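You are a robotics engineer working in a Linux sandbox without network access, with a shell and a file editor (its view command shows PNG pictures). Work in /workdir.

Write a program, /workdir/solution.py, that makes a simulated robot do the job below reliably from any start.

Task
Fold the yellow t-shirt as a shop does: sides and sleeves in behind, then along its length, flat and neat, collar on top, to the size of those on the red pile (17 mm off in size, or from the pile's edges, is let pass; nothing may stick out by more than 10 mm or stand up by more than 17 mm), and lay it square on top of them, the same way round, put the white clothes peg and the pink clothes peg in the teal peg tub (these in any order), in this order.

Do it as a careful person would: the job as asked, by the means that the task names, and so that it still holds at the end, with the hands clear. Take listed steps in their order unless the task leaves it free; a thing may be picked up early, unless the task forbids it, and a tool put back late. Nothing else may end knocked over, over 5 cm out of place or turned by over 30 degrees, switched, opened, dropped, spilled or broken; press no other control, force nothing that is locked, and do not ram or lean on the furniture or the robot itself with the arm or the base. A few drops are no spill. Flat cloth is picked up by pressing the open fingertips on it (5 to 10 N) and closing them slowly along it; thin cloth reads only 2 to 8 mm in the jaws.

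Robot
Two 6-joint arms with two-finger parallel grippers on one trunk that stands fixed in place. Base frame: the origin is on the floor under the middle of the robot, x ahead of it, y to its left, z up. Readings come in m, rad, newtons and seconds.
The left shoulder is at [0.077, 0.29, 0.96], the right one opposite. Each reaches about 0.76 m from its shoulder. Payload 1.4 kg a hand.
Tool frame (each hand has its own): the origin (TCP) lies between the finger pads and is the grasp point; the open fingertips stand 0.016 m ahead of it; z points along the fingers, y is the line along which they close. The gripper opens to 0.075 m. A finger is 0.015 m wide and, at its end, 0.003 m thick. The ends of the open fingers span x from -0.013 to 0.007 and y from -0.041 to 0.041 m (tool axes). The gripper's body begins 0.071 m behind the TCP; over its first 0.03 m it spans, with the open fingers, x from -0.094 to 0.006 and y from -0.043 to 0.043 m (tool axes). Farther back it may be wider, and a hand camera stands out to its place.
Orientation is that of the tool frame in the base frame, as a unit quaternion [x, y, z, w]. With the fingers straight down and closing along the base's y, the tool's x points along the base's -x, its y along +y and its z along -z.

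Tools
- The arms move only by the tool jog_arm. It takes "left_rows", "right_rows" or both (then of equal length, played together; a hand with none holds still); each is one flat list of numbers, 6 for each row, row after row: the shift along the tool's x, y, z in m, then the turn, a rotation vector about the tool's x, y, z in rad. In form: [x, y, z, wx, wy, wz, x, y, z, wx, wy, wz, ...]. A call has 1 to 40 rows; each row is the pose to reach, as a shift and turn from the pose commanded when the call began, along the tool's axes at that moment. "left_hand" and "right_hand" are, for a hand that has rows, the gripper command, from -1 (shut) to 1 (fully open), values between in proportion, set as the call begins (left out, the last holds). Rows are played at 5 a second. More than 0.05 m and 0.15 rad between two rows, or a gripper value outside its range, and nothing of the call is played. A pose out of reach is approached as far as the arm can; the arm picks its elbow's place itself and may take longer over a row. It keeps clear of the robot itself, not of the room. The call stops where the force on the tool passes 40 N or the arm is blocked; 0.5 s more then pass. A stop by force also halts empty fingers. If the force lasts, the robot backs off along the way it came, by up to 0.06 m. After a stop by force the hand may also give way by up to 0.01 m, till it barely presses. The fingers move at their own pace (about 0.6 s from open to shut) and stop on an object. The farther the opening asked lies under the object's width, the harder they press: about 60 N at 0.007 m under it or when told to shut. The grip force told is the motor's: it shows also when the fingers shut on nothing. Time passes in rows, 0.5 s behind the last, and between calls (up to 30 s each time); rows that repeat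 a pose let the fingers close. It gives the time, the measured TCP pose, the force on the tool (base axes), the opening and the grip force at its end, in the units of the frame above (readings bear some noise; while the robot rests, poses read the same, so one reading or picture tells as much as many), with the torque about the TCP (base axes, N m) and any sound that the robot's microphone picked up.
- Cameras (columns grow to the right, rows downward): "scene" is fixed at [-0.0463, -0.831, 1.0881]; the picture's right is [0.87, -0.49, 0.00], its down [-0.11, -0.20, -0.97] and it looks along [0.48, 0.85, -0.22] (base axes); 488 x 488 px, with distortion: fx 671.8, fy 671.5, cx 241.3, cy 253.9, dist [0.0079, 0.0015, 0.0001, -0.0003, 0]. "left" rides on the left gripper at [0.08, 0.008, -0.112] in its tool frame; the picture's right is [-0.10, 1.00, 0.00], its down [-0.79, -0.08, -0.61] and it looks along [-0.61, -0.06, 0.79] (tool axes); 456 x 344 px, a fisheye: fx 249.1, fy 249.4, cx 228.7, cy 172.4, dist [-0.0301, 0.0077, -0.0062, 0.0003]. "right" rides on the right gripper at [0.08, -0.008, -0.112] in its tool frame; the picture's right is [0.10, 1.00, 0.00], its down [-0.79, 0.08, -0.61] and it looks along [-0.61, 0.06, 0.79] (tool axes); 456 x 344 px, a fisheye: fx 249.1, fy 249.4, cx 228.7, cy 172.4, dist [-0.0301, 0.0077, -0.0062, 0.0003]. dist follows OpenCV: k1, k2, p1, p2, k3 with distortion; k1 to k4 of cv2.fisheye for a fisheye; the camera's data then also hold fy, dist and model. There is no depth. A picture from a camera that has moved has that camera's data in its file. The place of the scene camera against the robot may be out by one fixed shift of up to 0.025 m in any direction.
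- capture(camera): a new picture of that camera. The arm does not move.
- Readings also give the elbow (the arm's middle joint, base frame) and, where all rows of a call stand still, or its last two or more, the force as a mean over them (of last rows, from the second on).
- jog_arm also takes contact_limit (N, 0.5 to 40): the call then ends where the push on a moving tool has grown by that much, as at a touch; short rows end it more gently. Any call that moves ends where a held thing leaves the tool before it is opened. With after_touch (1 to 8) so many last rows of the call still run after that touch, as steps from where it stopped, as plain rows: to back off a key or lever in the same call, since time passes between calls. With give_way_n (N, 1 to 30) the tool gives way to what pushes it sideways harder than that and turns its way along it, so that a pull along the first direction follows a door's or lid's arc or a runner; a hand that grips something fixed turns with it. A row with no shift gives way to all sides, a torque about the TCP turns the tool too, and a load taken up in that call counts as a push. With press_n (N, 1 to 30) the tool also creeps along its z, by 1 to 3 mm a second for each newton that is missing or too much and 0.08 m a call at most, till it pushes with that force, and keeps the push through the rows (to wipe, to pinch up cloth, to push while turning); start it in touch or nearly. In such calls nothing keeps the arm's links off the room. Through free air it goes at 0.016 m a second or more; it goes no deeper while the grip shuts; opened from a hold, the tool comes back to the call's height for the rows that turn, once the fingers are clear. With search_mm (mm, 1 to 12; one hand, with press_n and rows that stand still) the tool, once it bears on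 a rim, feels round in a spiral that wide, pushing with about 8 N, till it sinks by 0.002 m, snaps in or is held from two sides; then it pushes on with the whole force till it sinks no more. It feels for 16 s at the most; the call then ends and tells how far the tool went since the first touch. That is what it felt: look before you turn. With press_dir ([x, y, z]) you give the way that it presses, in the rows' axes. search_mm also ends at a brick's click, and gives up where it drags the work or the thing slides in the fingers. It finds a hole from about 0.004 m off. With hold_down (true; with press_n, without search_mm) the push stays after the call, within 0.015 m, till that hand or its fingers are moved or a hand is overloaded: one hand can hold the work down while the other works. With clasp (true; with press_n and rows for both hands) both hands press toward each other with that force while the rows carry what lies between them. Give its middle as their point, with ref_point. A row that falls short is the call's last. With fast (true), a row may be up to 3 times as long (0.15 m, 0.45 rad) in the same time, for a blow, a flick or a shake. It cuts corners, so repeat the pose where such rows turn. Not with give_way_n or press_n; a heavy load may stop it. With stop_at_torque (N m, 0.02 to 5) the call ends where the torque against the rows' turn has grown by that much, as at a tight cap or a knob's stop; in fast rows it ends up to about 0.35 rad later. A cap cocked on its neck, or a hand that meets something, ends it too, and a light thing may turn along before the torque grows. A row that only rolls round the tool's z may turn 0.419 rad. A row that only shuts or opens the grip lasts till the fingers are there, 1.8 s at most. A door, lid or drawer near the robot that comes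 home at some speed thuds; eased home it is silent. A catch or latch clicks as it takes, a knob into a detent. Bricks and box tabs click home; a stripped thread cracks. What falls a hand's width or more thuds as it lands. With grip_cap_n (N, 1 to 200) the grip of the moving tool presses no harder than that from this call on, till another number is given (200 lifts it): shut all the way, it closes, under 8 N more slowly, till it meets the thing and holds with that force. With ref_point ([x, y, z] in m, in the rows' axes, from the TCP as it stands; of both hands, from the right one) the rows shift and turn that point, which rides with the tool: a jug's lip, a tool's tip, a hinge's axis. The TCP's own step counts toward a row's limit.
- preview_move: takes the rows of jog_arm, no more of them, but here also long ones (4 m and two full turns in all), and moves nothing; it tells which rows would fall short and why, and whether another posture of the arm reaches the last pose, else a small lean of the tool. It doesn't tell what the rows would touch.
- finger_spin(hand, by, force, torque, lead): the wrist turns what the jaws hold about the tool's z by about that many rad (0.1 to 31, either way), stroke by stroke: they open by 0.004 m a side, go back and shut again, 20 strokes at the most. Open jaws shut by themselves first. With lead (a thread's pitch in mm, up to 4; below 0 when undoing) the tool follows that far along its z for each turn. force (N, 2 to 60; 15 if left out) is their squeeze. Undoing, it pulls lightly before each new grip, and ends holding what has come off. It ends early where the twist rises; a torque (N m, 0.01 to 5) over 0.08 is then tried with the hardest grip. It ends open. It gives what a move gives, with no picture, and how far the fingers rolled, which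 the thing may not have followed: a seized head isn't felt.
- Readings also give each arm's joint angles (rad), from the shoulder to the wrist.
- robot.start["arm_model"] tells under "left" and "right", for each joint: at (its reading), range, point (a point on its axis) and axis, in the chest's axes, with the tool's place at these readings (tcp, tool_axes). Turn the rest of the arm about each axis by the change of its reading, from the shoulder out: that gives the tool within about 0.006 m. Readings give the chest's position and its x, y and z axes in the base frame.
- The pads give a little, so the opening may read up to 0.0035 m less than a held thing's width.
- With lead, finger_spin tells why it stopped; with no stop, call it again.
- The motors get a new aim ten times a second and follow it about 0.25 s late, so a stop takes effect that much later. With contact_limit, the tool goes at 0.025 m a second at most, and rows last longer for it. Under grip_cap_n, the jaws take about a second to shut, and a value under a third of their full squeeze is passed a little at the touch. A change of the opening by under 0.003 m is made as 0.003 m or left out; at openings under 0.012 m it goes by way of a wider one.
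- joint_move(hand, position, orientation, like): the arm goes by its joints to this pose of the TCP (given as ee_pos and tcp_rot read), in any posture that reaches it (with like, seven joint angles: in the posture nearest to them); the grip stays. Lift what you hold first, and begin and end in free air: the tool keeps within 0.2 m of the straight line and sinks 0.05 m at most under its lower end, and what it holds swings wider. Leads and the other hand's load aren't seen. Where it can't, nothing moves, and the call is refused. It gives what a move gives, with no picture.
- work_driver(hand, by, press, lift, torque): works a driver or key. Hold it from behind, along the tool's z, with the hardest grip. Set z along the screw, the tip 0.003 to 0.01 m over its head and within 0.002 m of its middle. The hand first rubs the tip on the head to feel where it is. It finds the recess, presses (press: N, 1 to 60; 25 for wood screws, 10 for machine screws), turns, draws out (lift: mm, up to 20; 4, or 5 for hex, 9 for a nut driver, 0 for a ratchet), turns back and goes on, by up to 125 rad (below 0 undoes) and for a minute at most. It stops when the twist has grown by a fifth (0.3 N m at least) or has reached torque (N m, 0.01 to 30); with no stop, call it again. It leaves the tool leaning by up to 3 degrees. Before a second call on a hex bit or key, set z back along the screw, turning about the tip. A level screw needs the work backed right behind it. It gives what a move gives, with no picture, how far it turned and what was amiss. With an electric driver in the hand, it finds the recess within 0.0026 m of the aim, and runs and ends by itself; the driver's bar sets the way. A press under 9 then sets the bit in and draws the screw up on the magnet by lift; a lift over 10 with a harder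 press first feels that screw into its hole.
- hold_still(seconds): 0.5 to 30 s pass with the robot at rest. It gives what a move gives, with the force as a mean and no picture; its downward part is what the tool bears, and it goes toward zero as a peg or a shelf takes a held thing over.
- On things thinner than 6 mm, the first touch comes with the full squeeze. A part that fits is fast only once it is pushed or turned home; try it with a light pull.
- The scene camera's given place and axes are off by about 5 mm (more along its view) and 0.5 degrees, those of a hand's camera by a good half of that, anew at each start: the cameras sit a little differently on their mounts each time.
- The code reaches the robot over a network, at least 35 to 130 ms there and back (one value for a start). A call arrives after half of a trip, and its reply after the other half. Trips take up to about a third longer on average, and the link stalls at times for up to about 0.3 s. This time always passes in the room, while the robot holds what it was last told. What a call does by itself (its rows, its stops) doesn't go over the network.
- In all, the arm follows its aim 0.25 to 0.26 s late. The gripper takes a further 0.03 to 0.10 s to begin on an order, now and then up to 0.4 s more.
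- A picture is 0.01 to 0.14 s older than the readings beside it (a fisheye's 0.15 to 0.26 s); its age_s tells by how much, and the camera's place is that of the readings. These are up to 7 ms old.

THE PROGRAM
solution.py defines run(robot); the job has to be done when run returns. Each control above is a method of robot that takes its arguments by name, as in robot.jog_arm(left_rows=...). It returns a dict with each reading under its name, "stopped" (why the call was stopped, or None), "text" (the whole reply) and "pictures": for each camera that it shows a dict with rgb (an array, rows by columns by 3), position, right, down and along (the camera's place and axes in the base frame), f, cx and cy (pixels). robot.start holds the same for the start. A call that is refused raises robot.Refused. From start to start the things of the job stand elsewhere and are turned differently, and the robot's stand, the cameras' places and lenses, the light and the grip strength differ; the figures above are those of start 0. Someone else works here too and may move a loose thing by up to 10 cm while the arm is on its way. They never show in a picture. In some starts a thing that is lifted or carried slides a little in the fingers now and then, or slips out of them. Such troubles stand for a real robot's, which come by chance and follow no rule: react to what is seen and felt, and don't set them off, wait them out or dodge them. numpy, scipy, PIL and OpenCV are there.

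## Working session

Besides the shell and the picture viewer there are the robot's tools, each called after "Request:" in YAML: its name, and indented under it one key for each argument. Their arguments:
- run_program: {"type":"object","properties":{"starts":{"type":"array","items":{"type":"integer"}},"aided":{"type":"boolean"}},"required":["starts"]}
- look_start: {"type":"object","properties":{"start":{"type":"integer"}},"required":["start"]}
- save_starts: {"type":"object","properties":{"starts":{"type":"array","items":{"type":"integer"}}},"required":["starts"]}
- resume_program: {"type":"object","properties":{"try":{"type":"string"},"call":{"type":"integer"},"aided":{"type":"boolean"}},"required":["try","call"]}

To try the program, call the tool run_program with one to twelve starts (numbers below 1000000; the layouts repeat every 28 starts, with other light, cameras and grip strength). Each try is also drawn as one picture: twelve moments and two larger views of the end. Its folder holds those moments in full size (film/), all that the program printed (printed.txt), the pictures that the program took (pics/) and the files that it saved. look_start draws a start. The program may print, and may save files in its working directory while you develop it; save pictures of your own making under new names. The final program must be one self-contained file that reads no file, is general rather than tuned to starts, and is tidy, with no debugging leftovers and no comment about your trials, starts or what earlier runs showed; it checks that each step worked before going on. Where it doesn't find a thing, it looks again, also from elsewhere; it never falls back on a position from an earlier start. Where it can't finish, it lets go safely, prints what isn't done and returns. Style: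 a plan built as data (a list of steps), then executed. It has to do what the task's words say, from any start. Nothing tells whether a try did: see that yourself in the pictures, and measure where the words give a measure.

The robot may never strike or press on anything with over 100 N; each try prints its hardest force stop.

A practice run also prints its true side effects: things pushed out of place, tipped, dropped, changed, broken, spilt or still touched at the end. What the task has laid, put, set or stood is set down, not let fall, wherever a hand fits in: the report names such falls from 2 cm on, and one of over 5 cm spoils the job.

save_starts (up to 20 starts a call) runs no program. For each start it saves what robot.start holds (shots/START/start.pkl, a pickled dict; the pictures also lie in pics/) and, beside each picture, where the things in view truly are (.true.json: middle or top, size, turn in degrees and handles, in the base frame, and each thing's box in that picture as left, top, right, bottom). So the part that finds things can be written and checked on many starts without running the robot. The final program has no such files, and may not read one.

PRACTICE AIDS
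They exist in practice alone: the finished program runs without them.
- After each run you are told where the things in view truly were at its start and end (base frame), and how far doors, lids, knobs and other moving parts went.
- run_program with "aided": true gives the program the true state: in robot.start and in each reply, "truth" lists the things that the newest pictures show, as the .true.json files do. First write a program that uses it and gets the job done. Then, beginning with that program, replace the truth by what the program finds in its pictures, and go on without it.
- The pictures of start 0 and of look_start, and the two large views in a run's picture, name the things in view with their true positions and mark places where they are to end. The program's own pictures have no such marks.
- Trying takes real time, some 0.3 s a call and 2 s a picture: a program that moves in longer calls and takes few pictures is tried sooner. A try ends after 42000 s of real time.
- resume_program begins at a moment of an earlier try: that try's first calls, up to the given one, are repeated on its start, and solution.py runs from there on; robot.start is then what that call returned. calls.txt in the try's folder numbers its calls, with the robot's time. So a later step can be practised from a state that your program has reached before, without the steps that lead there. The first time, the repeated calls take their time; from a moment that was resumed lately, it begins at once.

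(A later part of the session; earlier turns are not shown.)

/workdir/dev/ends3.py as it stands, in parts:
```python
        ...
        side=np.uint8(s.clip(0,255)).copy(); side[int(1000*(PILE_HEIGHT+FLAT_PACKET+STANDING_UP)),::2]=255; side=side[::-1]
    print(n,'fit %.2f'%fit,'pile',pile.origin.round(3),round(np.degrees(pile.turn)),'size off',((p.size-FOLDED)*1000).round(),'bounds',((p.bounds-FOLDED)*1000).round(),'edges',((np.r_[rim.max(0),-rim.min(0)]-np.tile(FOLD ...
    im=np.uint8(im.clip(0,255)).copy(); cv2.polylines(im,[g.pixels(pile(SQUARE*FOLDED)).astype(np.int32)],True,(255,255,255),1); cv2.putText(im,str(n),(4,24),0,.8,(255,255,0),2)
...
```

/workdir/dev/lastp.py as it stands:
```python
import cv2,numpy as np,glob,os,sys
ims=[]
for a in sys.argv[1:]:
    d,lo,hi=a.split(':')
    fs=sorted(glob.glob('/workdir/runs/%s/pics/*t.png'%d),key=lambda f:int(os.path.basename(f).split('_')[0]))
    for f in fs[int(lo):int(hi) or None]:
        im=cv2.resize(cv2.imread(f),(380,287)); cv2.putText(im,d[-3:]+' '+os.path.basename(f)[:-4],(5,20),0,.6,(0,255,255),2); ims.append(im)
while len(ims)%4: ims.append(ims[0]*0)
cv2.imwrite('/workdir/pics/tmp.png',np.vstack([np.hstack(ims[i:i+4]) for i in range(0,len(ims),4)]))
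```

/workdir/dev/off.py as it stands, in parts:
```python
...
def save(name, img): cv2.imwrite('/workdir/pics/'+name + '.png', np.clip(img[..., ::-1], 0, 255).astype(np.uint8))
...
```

Request:
run_program:
  starts: [424,425,426,427,428,429,430,431,432,433,434,436]

```text
start 424: the program ran to its end; ended at 558 s after 356 calls; force stops 0; side effects: none; picture: runs/077_start424/film.png
truly, at the start (base frame, m): yellow t-shirt middle [0.471, 0.214, 0.766], its own corners (two of the hem, then the upper outer ends) [[0.49, 0.211, 0.741], [0.446, 0.262, 0.741], [0.418, 0.293, 0.745], [0.549, 0.154, 0.741]], the middle of its top edge [0.45, 0.328, 0.741], 24% lying open; white clothes peg middle [0.412, 0.062, 0.748], turned -171.0 degrees; teal peg tub top [0.358, -0.208, 0.744], turned -90.0 degrees; pink clothes peg middle [0.349, -0.091, 0.748], turned -65.0 degrees; teal peg tub middle [0.358, -0.208, 0.76], turned -90.0 degrees; folded red t-shirt middle [0.608, -0.126, 0.771], turned -90.0 degrees; folded red t-shirt middle [0.606, -0.123, 0.75], turned -93.0 degrees
truly, at the end (base frame, m): yellow t-shirt middle [0.589, -0.116, 0.795], its own corners (two of the hem, then the upper outer ends) [[0.658, -0.084, 0.788], [0.643, -0.117, 0.79], [0.594, -0.088, 0.794], [0.661, -0.158, 0.798]], the middle of its top edge [0.712, -0.107, 0.783], 28% lying open; white clothes peg middle [0.332, -0.198, 0.753], turned 83.0 degrees; teal peg tub top [0.353, -0.208, 0.744], turned -90.0 degrees; pink clothes peg middle [0.36, -0.214, 0.752], turned -90.0 degrees
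truly, parts that move: top dark chest of drawers dark drawer slides from 0 (shut) to 313 (open) mm: 0 at the start, 0 to 0 on the way, 0 at the end
Done.

start 425: the program ran to its end; ended at 1756 s after 1014 calls; force stops 0; side effects: none; picture: runs/077_start425/film.png
truly, at the start (base frame, m): yellow t-shirt middle [0.381, 0.432, 0.766], its own corners (two of the hem, then the upper outer ends) [[0.4, 0.437, 0.741], [0.339, 0.465, 0.741], [0.3, 0.481, 0.745], [0.478, 0.41, 0.741]], the middle of its top edge [0.315, 0.526, 0.741], 24% lying open; white clothes peg middle [0.443, 0.189, 0.748], turned 49.0 degrees; teal peg tub top [0.614, 0.092, 0.744], turned -63.0 degrees; pink clothes peg middle [0.523, 0.15, 0.748], turned 42.0 degrees; teal peg tub middle [0.614, 0.092, 0.76], turned -63.0 degrees
truly, at the end (base frame, m): yellow t-shirt middle [0.705, 0.301, 0.796], its own corners (two of the hem, then the upper outer ends) [[0.737, 0.396, 0.784], [0.765, 0.33, 0.791], [0.707, 0.301, 0.787], [0.77, 0.3, 0.806]], the middle of its top edge [0.774, 0.402, 0.783], 28% lying open; white clothes peg middle [0.588, 0.075, 0.752], turned -58.0 degrees; teal peg tub top [0.606, 0.09, 0.744], turned -61.0 degrees; pink clothes peg middle [0.611, 0.107, 0.752], turned -61.0 degrees
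see that it lies neat on the pile: the folded shirt is not of the pile's size
fold in the first side: the first side is not folded neatly
see that it lies neat on the pile: the folded shirt is not of the pile's size
fold it along its length: the shirt is out of reach
fold it along its length: the shirt is out of reach
Done.

start 426: the program ran to its end; ended at 4007 s after 2117 calls; force stops 1, the hardest at 40 N; side effects: none; picture: runs/077_start426/film.png
truly, at the start (base frame, m): yellow t-shirt middle [0.683, 0.154, 0.766], its own corners (two of the hem, then the upper outer ends) [[0.701, 0.146, 0.741], [0.67, 0.205, 0.741], [0.649, 0.242, 0.745], [0.746, 0.077, 0.741]], the middle of its top edge [0.688, 0.269, 0.741], 24% lying open; white clothes peg middle [0.435, -0.135, 0.748], turned -66.0 degrees; teal peg tub top [0.437, -0.352, 0.744], turned -99.0 degrees; pink clothes peg middle [0.424, -0.228, 0.748], turned 3.0 degrees; teal peg tub middle [0.437, -0.352, 0.76], turned -99.0 degrees; folded red t-shirt middle [0.695, -0.279, 0.771], turned -102.0 degrees; folded red t-shirt middle [0.693, -0.278, 0.75], turned -105.0 degrees
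truly, at the end (base frame, m): yellow t-shirt middle [0.701, -0.269, 0.791], its own corners (two of the hem, then the upper outer ends) [[0.705, -0.233, 0.792], [0.699, -0.286, 0.791], [0.779, -0.246, 0.785], [0.809, -0.296, 0.781]], the middle of its top edge [0.818, -0.308, 0.756], 32% lying open; white clothes peg middle [0.439, -0.347, 0.752], turned -97.0 degrees; teal peg tub top [0.429, -0.351, 0.744], turned -99.0 degrees; pink clothes peg middle [0.417, -0.345, 0.752], turned 82.0 degrees; teal peg tub middle [0.429, -0.351, 0.76], turned -99.0 degrees
truly, parts that move: top dark chest of drawers dark drawer slides from 0 (shut) to 313 (open) mm: 0 at the start, 0 to 0 on the way, 0 at the end
fold in the first side: the first side is not folded neatly
fold in the first side: the first side is not folded neatly
see that it lies neat on the pile: the folded shirt lies off the pile's edges
fold in the first side: the first side is not folded neatly
fold it along its length: the front of the folded shirt does not lie on top
fold it along its length: the folded shirt is not of the pile's size
see that it lies neat on the pile: the folded shirt is not of the pile's size
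Let pass for lack of time: the folded shirt is not of the pile's size
Done.

start 427: the program ran to its end; ended at 524 s after 343 calls; force stops 0; side effects: none; picture: runs/077_start427/film.png
truly, at the start (base frame, m): yellow t-shirt middle [0.452, 0.19, 0.766], its own corners (two of the hem, then the upper outer ends) [[0.468, 0.18, 0.741], [0.448, 0.244, 0.741], [0.436, 0.284, 0.745], [0.499, 0.104, 0.741]], the middle of its top edge [0.479, 0.302, 0.741], 24% lying open; white clothes peg middle [0.316, -0.075, 0.748], turned -134.0 degrees; teal peg tub top [0.362, -0.295, 0.744], turned -178.0 degrees; pink clothes peg middle [0.343, -0.173, 0.748], turned -145.0 degrees; teal peg tub middle [0.362, -0.295, 0.76], turned -178.0 degrees; folded red t-shirt middle [0.583, -0.134, 0.771], turned -107.0 degrees; folded red t-shirt middle [0.582, -0.13, 0.75], turned -109.0 degrees
truly, at the end (base frame, m): yellow t-shirt middle [0.579, -0.135, 0.795], its own corners (two of the hem, then the upper outer ends) [[0.639, -0.128, 0.787], [0.635, -0.167, 0.789], [0.575, -0.119, 0.787], [0.635, -0.199, 0.8]], the middle of its top edge [0.694, -0.178, 0.775], 30% lying open; white clothes peg middle [0.357, -0.311, 0.752], turned -179.0 degrees; teal peg tub top [0.362, -0.295, 0.744], turned -178.0 degrees; pink clothes peg middle [0.356, -0.287, 0.752], turned -178.0 degrees; teal peg tub middle [0.362, -0.295, 0.76], turned -178.0 degrees
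truly, parts that move: top dark chest of drawers dark drawer slides from 0 (shut) to 313 (open) mm: 0 at the start, 0 to 0 on the way, 0 at the end
Done.

start 428: the program ran to its end; ended at 567 s after 365 calls; force stops 0; side effects: none; picture: runs/077_start428/film.png
truly, at the start (base frame, m): yellow t-shirt middle [0.507, 0.295, 0.766], its own corners (two of the hem, then the upper outer ends) [[0.521, 0.283, 0.741], [0.511, 0.349, 0.741], [0.504, 0.39, 0.745], [0.541, 0.203, 0.741]], the middle of its top edge [0.549, 0.402, 0.741], 24% lying open; white clothes peg middle [0.318, 0.006, 0.748], turned -90.0 degrees; teal peg tub top [0.337, -0.217, 0.744], turned -102.0 degrees; pink clothes peg middle [0.44, 0.005, 0.748], turned -2.0 degrees; teal peg tub middle [0.337, -0.217, 0.76], turned -102.0 degrees; folded red t-shirt middle [0.567, -0.151, 0.771], turned -90.0 degrees; folded red t-shirt middle [0.565, -0.149, 0.75], turned -93.0 degrees
truly, at the end (base frame, m): yellow t-shirt middle [0.554, -0.154, 0.795], its own corners (two of the hem, then the upper outer ends) [[0.595, -0.131, 0.79], [0.598, -0.144, 0.793], [0.553, -0.183, 0.794], [0.641, -0.18, 0.798]], the middle of its top edge [0.68, -0.138, 0.782], 29% lying open; white clothes peg middle [0.342, -0.216, 0.752], turned 85.0 degrees; teal peg tub top [0.33, -0.221, 0.744], turned -95.0 degrees; pink clothes peg middle [0.313, -0.219, 0.753], turned -97.0 degrees
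truly, parts that move: top dark chest of drawers dark drawer slides from 0 (shut) to 313 (open) mm: 0 at the start, 0 to 0 on the way, 0 at the end
Done.

start 429: the program ran to its end; ended at 1121 s after 675 calls; force stops 0; side effects: none; picture: runs/077_start429/film.png
truly, at the start (base frame, m): yellow t-shirt middle [0.552, 0.088, 0.766], its own corners (two of the hem, then the upper outer ends) [[0.565, 0.075, 0.741], [0.556, 0.141, 0.741], [0.549, 0.183, 0.745], [0.585, -0.005, 0.741]], the middle of its top edge [0.595, 0.195, 0.741], 24% lying open; white clothes peg middle [0.383, -0.105, 0.748], turned 130.0 degrees; teal peg tub top [0.412, -0.34, 0.744], turned -101.0 degrees; pink clothes peg middle [0.362, -0.227, 0.748], turned 34.0 degrees; teal peg tub middle [0.412, -0.34, 0.76], turned -101.0 degrees; folded red t-shirt middle [0.614, -0.169, 0.771], turned -86.0 degrees; folded red t-shirt middle [0.615, -0.164, 0.75], turned -89.0 degrees
truly, at the end (base frame, m): yellow t-shirt middle [0.604, -0.169, 0.795], its own corners (two of the hem, then the upper outer ends) [[0.673, -0.146, 0.787], [0.65, -0.168, 0.792], [0.613, -0.183, 0.795], [0.677, -0.195, 0.796]], the middle of its top edge [0.725, -0.147, 0.783], 30% lying open; white clothes peg middle [0.429, -0.331, 0.752], turned 80.0 degrees; teal peg tub top [0.411, -0.34, 0.744], turned -101.0 degrees; pink clothes peg middle [0.403, -0.333, 0.752], turned 74.0 degrees; brass oil cup middle [0.37, 0.625, 0.758], turned 180.0 degrees; teal peg tub middle [0.411, -0.34, 0.76], turned -101.0 degrees
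see that it lies neat on the pile: the folded shirt is not of the pile's size
see that it lies neat on the pile: the folded shirt lies off the pile's edges
Done.

start 430: the program ran to its end; ended at 2483 s after 1376 calls; force stops 0; side effects: none; picture: runs/077_start430/film.png
truly, at the start (base frame, m): yellow t-shirt middle [0.532, 0.137, 0.766], its own corners (two of the hem, then the upper outer ends) [[0.55, 0.131, 0.741], [0.514, 0.187, 0.741], [0.491, 0.223, 0.745], [0.6, 0.065, 0.741]], the middle of its top edge [0.528, 0.252, 0.741], 24% lying open; white clothes peg middle [0.404, -0.076, 0.748], turned 179.0 degrees; teal peg tub top [0.277, -0.319, 0.744], turned -89.0 degrees; pink clothes peg middle [0.276, -0.098, 0.748], turned -15.0 degrees; teal peg tub middle [0.277, -0.319, 0.76], turned -89.0 degrees; folded red t-shirt middle [0.52, -0.238, 0.771], turned -77.0 degrees; folded red t-shirt middle [0.519, -0.229, 0.75], turned -80.0 degrees
truly, at the end (base frame, m): yellow t-shirt middle [0.505, -0.237, 0.794], its own corners (two of the hem, then the upper outer ends) [[0.564, -0.209, 0.788], [0.565, -0.239, 0.79], [0.504, -0.22, 0.79], [0.585, -0.266, 0.797]], the middle of its top edge [0.63, -0.227, 0.783], 30% lying open; white clothes peg middle [0.262, -0.326, 0.752], turned 89.0 degrees; teal peg tub top [0.274, -0.32, 0.744], turned -90.0 degrees; pink clothes peg middle [0.284, -0.319, 0.752], turned -89.0 degrees; teal peg tub middle [0.274, -0.32, 0.76], turned -90.0 degrees; brass oil cup middle [0.32, 0.675, 0.758], turned 180.0 degrees
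truly, parts that move: top dark chest of drawers dark drawer slides from 0 (shut) to 313 (open) mm: 0 at the start, 0 to 0 on the way, 0 at the end
see that it lies neat on the pile: the folded shirt is not of the pile's size
see that it lies neat on the pile: the folded shirt lies off the pile's edges
see that it lies neat on the pile: the folded shirt is not of the pile's size
see that it lies neat on the pile: the folded shirt lies off the pile's edges
see that it lies neat on the pile: the folded shirt is not of the pile's size
fold in the first side: the first side is not folded neatly
Done.

start 431: the program ran to its end; ended at 2278 s after 1283 calls; force stops 0; side effects: tee pile was pushed out of place; picture: runs/077_start431/film.png
truly, at the start (base frame, m): yellow t-shirt middle [0.405, 0.173, 0.766], its own corners (two of the hem, then the upper outer ends) [[0.424, 0.173, 0.741], [0.371, 0.213, 0.741], [0.336, 0.238, 0.745], [0.495, 0.13, 0.741]], the middle of its top edge [0.36, 0.278, 0.741], 24% lying open; white clothes peg middle [0.467, -0.072, 0.748], turned -18.0 degrees; teal peg tub top [0.61, -0.262, 0.744], turned -37.0 degrees; pink clothes peg middle [0.514, -0.182, 0.748], turned 21.0 degrees; folded red t-shirt middle [0.669, 0.063, 0.771], turned -31.0 degrees; folded red t-shirt middle [0.662, 0.069, 0.75], turned -33.0 degrees
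truly, at the end (base frame, m): yellow t-shirt middle [0.648, -0.043, 0.794], its own corners (two of the hem, then the upper outer ends) [[0.707, 0.008, 0.785], [0.707, -0.029, 0.789], [0.647, -0.02, 0.791], [0.715, -0.012, 0.802]], the middle of its top edge [0.722, 0.048, 0.775], 30% lying open; white clothes peg middle [0.642, -0.162, 0.748], turned 14.0 degrees; teal peg tub top [0.61, -0.262, 0.744], turned -37.0 degrees; pink clothes peg middle [0.514, -0.182, 0.748], turned 21.0 degrees
see that it lies neat on the pile: the folded shirt lies off the pile's edges
see that it lies neat on the pile: the folded shirt is not of the pile's size
see that it lies neat on the pile: the folded shirt has pushed the pile askew
see that it lies neat on the pile: the folded shirt is not of the pile's size
put the white peg in the tub: the white peg is not to be seen
Not done: put the white peg in the tub, put the pink peg in the tub

start 432: the program ran to its end; ended at 1970 s after 1120 calls; force stops 0; side effects: none; picture: runs/077_start432/film.png
truly, at the start (base frame, m): yellow t-shirt middle [0.492, 0.261, 0.766], its own corners (two of the hem, then the upper outer ends) [[0.511, 0.261, 0.741], [0.46, 0.304, 0.741], [0.427, 0.33, 0.745], [0.579, 0.214, 0.741]], the middle of its top edge [0.453, 0.369, 0.741], 24% lying open; white clothes peg middle [0.396, 0.067, 0.748], turned 21.0 degrees; teal peg tub top [0.37, -0.201, 0.744], turned -126.0 degrees; pink clothes peg middle [0.365, -0.018, 0.748], turned -23.0 degrees; teal peg tub middle [0.37, -0.201, 0.76], turned -126.0 degrees; folded red t-shirt middle [0.626, -0.048, 0.771], turned -96.0 degrees; folded red t-shirt middle [0.624, -0.05, 0.75], turned -99.0 degrees
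truly, at the end (base frame, m): yellow t-shirt middle [0.62, -0.052, 0.795], its own corners (two of the hem, then the upper outer ends) [[0.696, -0.019, 0.786], [0.673, -0.077, 0.79], [0.623, -0.042, 0.787], [0.658, -0.093, 0.802]], the middle of its top edge [0.74, -0.071, 0.782], 29% lying open; white clothes peg middle [0.378, -0.207, 0.752], turned 55.0 degrees; teal peg tub top [0.37, -0.201, 0.744], turned -126.0 degrees; pink clothes peg middle [0.362, -0.192, 0.752], turned -127.0 degrees
truly, parts that move: top dark chest of drawers dark drawer slides from 0 (shut) to 313 (open) mm: 0 at the start, 0 to 0 on the way, 0 at the end
see that it lies neat on the pile: the folded shirt is not of the pile's size
see that it lies neat on the pile: the folded shirt is not of the pile's size
see that it lies neat on the pile: the folded shirt is not of the pile's size
Done.

start 433: the program ran to its end; ended at 1885 s after 1111 calls; force stops 0; side effects: none; picture: runs/077_start433/film.png
truly, at the start (base frame, m): yellow t-shirt middle [0.449, 0.173, 0.766], its own corners (two of the hem, then the upper outer ends) [[0.468, 0.175, 0.741], [0.412, 0.211, 0.741], [0.375, 0.232, 0.745], [0.542, 0.138, 0.741]], the middle of its top edge [0.396, 0.275, 0.741], 24% lying open; white clothes peg middle [0.468, -0.018, 0.748], turned -16.0 degrees; teal peg tub top [0.654, -0.249, 0.744], turned -44.0 degrees; pink clothes peg middle [0.536, -0.129, 0.748], turned -173.0 degrees
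truly, at the end (base frame, m): yellow t-shirt middle [0.712, -0.03, 0.796], its own corners (two of the hem, then the upper outer ends) [[0.739, 0.041, 0.788], [0.754, 0.025, 0.792], [0.685, -0.024, 0.789], [0.782, 0.011, 0.803]], the middle of its top edge [0.773, 0.069, 0.783], 27% lying open; white clothes peg middle [0.65, -0.266, 0.752], turned -33.0 degrees; teal peg tub top [0.641, -0.253, 0.744], turned -37.0 degrees; pink clothes peg middle [0.655, -0.241, 0.753], turned 136.0 degrees
see that it lies neat on the pile: the folded shirt lies off the pile's edges
see that it lies neat on the pile: the folded shirt lies off the pile's edges
see that it lies neat on the pile: the folded shirt lies off the pile's edges
see that it lies neat on the pile: the folded shirt has a part that sticks out
Done.

start 434: the program ran to its end; ended at 3795 s after 2019 calls; force stops 0; side effects: none; picture: runs/077_start434/film.png
truly, at the start (base frame, m): yellow t-shirt middle [0.422, 0.18, 0.766], its own corners (two of the hem, then the upper outer ends) [[0.44, 0.183, 0.741], [0.381, 0.214, 0.741], [0.344, 0.233, 0.745], [0.517, 0.152, 0.741]], the middle of its top edge [0.361, 0.277, 0.741], 24% lying open; white clothes peg middle [0.463, -0.109, 0.748], turned -86.0 degrees; teal peg tub top [0.626, -0.247, 0.744], turned -52.0 degrees; pink clothes peg middle [0.522, -0.187, 0.748], turned 41.0 degrees; folded red t-shirt middle [0.628, 0.047, 0.771], turned -14.0 degrees; folded red t-shirt middle [0.626, 0.043, 0.75], turned -17.0 degrees
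truly, at the end (base frame, m): yellow t-shirt middle [0.628, 0.035, 0.795], its own corners (two of the hem, then the upper outer ends) [[0.612, 0.118, 0.788], [0.663, 0.094, 0.789], [0.618, 0.037, 0.786], [0.684, 0.086, 0.801]], the middle of its top edge [0.657, 0.145, 0.783], 30% lying open; white clothes peg middle [0.609, -0.274, 0.752], turned -41.0 degrees; teal peg tub top [0.616, -0.252, 0.744], turned -47.0 degrees; pink clothes peg middle [0.626, -0.248, 0.752], turned -54.0 degrees
see that it lies neat on the pile: the folded shirt has a part that stands up
fold it along its length: the shirt is out of reach
fold in the first side: the first side is not folded neatly
fold it along its length: the shirt is out of reach
see that it lies neat on the pile: the folded shirt is not of the pile's size
fold it along its length: the shirt is out of reach
fold it along its length: the shirt is out of reach
fold it along its length: the shirt is out of reach
fold it along its length: the shirt is out of reach
fold it along its length: the shirt is out of reach
see that it lies neat on the pile: the folded shirt is not of the pile's size
fold it along its length: the shirt is out of reach
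Done.

start 436: the program ran to its end; ended at 2955 s after 1657 calls; force stops 0; side effects: none; picture: runs/077_start436/film.png
truly, at the start (base frame, m): yellow t-shirt middle [0.414, 0.307, 0.766], its own corners (two of the hem, then the upper outer ends) [[0.43, 0.316, 0.741], [0.364, 0.327, 0.741], [0.322, 0.334, 0.745], [0.512, 0.311, 0.741]], the middle of its top edge [0.325, 0.381, 0.741], 24% lying open; white clothes peg middle [0.463, 0.005, 0.748], turned -65.0 degrees; teal peg tub top [0.609, -0.17, 0.744], turned -30.0 degrees; pink clothes peg middle [0.491, -0.089, 0.748], turned 30.0 degrees
truly, at the end (base frame, m): yellow t-shirt middle [0.717, 0.027, 0.797], its own corners (two of the hem, then the upper outer ends) [[0.758, 0.109, 0.787], [0.768, 0.066, 0.793], [0.704, 0.039, 0.787], [0.785, 0.032, 0.799]], the middle of its top edge [0.8, 0.1, 0.783], 27% lying open; white clothes peg middle [0.591, -0.189, 0.752], turned 159.0 degrees; teal peg tub top [0.599, -0.18, 0.744], turned -23.0 degrees; pink clothes peg middle [0.602, -0.169, 0.752], turned 173.0 degrees
see that it lies neat on the pile: the folded shirt is not of the pile's size
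see that it lies neat on the pile: the folded shirt lies askew
see that it lies neat on the pile: the folded shirt is not of the pile's size
see that it lies neat on the pile: the folded shirt has a part that sticks out
fold it along its length: the folded shirt is not of the pile's size
see that it lies neat on the pile: the folded shirt is not of the pile's size
Done.
```

```bash
cd /workdir && cmp solution.py runs/077_start424/solution.py && echo same && cp solution.py /tmp/cand.py && sed -i 's#p.ledge()\*1000#max(p.ledge(-1),p.ledge(1))*1000#' dev/ends3.py
export OMP_NUM_THREADS=1 OPENBLAS_NUM_THREADS=1; (timeout 100 python3 dev/ends3.py 077 424 425 426 427 428 429 > /tmp/a.txt 2>&1 & timeout 100 python3 dev/ends3.py 077 430 432 433 434 436 431 > /tmp/b.txt 2>&1; wait); cat /tmp/a.txt /tmp/b.txt | cut -c1-220
python3 -c "
from PIL import Image; import numpy as np, os
T=[np.array(Image.open('/tmp/end%d.png'%n)) if os.path.exists('/tmp/end%d.png'%n) else np.zeros((511,381,3),np.uint8) for n in [*range(424,435),436]]
Image.fromarray(np.vstack([np.hstack(T[i:i+4]) for i in (0,4,8)])).save('pics/ends077.png')"; python3 dev/lastp.py 077_start431:-4:0; grep -i -m3 "stop\|force" runs/077_start426/calls.txt | cut -c1-200; grep -il "slip" runs/077_start*/printed.txt
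```

```text
same
424 fit 0.42 pile [ 0.604 -0.131] 269 size off [-10.   6.] bounds [-3. 11.] edges [-5.  2.  9.  8.] skew 3.6 bulge 4 ledge 5.1 thick 36 3
425 fit 0.38 pile [0.705 0.304] 323 size off [-1. -4.] bounds [8. 2.] edges [ 4. -3. -2. 14.] skew -5.6 bulge 8 ledge 4.8 thick 42 2
426 fit 0.43 pile [ 0.682 -0.27 ] 259 size off [-4.  7.] bounds [ 2. 20.] edges [-7. 15. 10.  5.] skew -1.8 bulge 4 ledge 6.1 thick 36 2
427 fit 0.37 pile [ 0.574 -0.139] 253 size off [-3. -1.] bounds [1. 4.] edges [ 2.  6. -2.  1.] skew -1.0 bulge 3 ledge 6.2 thick 38 2
428 fit 0.42 pile [ 0.564 -0.14 ] 271 size off [-12.   5.] bounds [-2. 10.] edges [1. 5. 5. 4.] skew 5.1 bulge 8 ledge 4.5 thick 40 2
429 fit 0.39 pile [ 0.616 -0.159] 274 size off [3. 2.] bounds [13.  8.] edges [ 2.  2. 11.  6.] skew 0.6 bulge 8 ledge 3.8 thick 38 2
430 fit 0.38 pile [ 0.522 -0.221] 285 size off [-0. 10.] bounds [ 1. 15.] edges [-1. 12.  8.  8.] skew -3.1 bulge 2 ledge 4.9 thick 34 2
432 fit 0.39 pile [ 0.616 -0.07 ] 261 size off [-1. -7.] bounds [ 7. -4.] edges [ 4.  1.  1. -6.] skew -0.8 bulge 5 ledge 5.6 thick 32 2
433 fit 0.41 pile [ 0.718 -0.029] 327 size off [-11. -12.] bounds [-4. -4.] edges [  1. -10.   1.   6.] skew 3.7 bulge 7 ledge 3.3 thick 36 2
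434 fit 0.45 pile [0.627 0.046] 347 size off [ 5. -6.] bounds [11. -1.] edges [ 5. -1.  8.  2.] skew -1.5 bulge 4 ledge 7.8 thick 36 2
436 fit 0.54 pile [0.729 0.046] 313 size off [ -8. -10.] bounds [-4.  2.] edges [-7. -5.  3.  7.] skew 0.1 bulge 10 ledge 1.2 thick 42 2
431 fit 0.50 pile [0.654 0.037] 325 size off [ -7. -21.] bounds [13. -3.] edges [-6. -1. 23. -6.] skew 2.5 bulge 18 ledge 11.3 thick nan 2
```

View /workdir/pics/ends077.png

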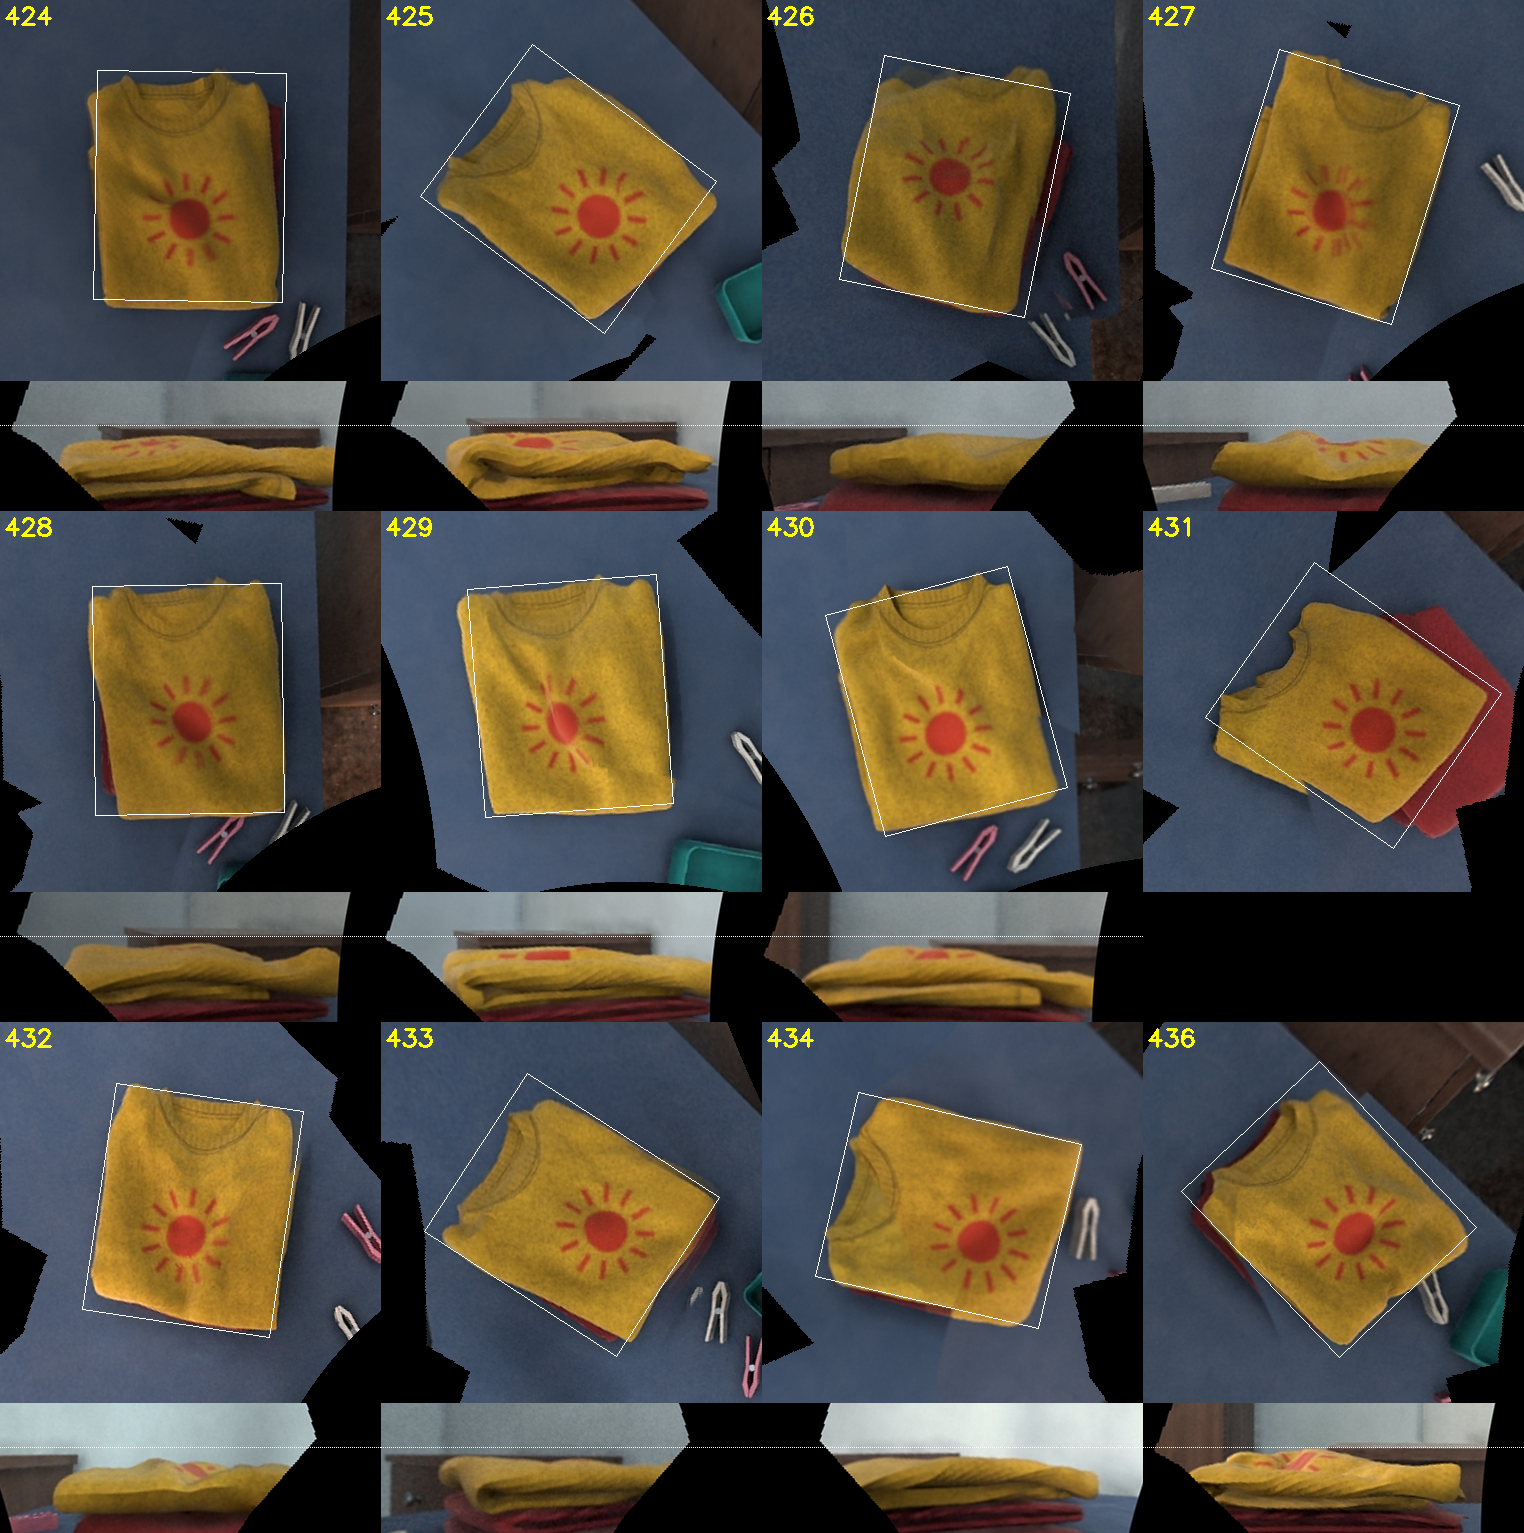

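View /workdir/pics/tmp.png

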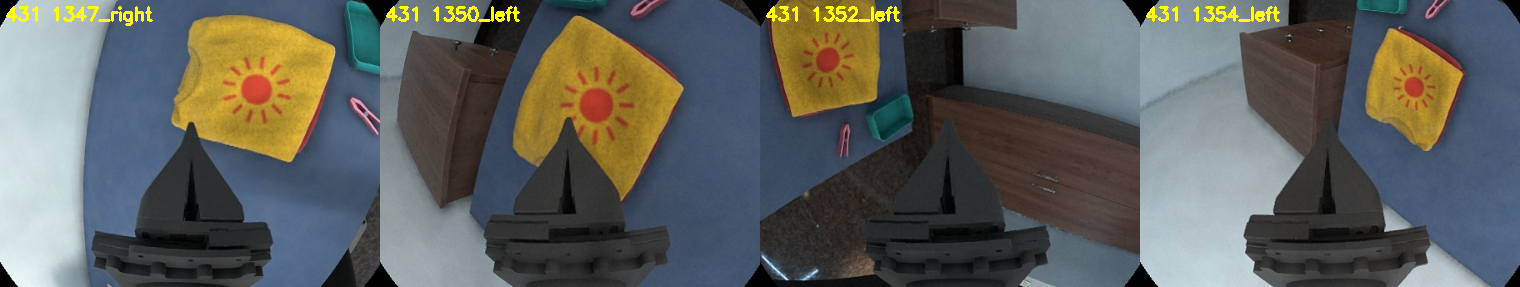

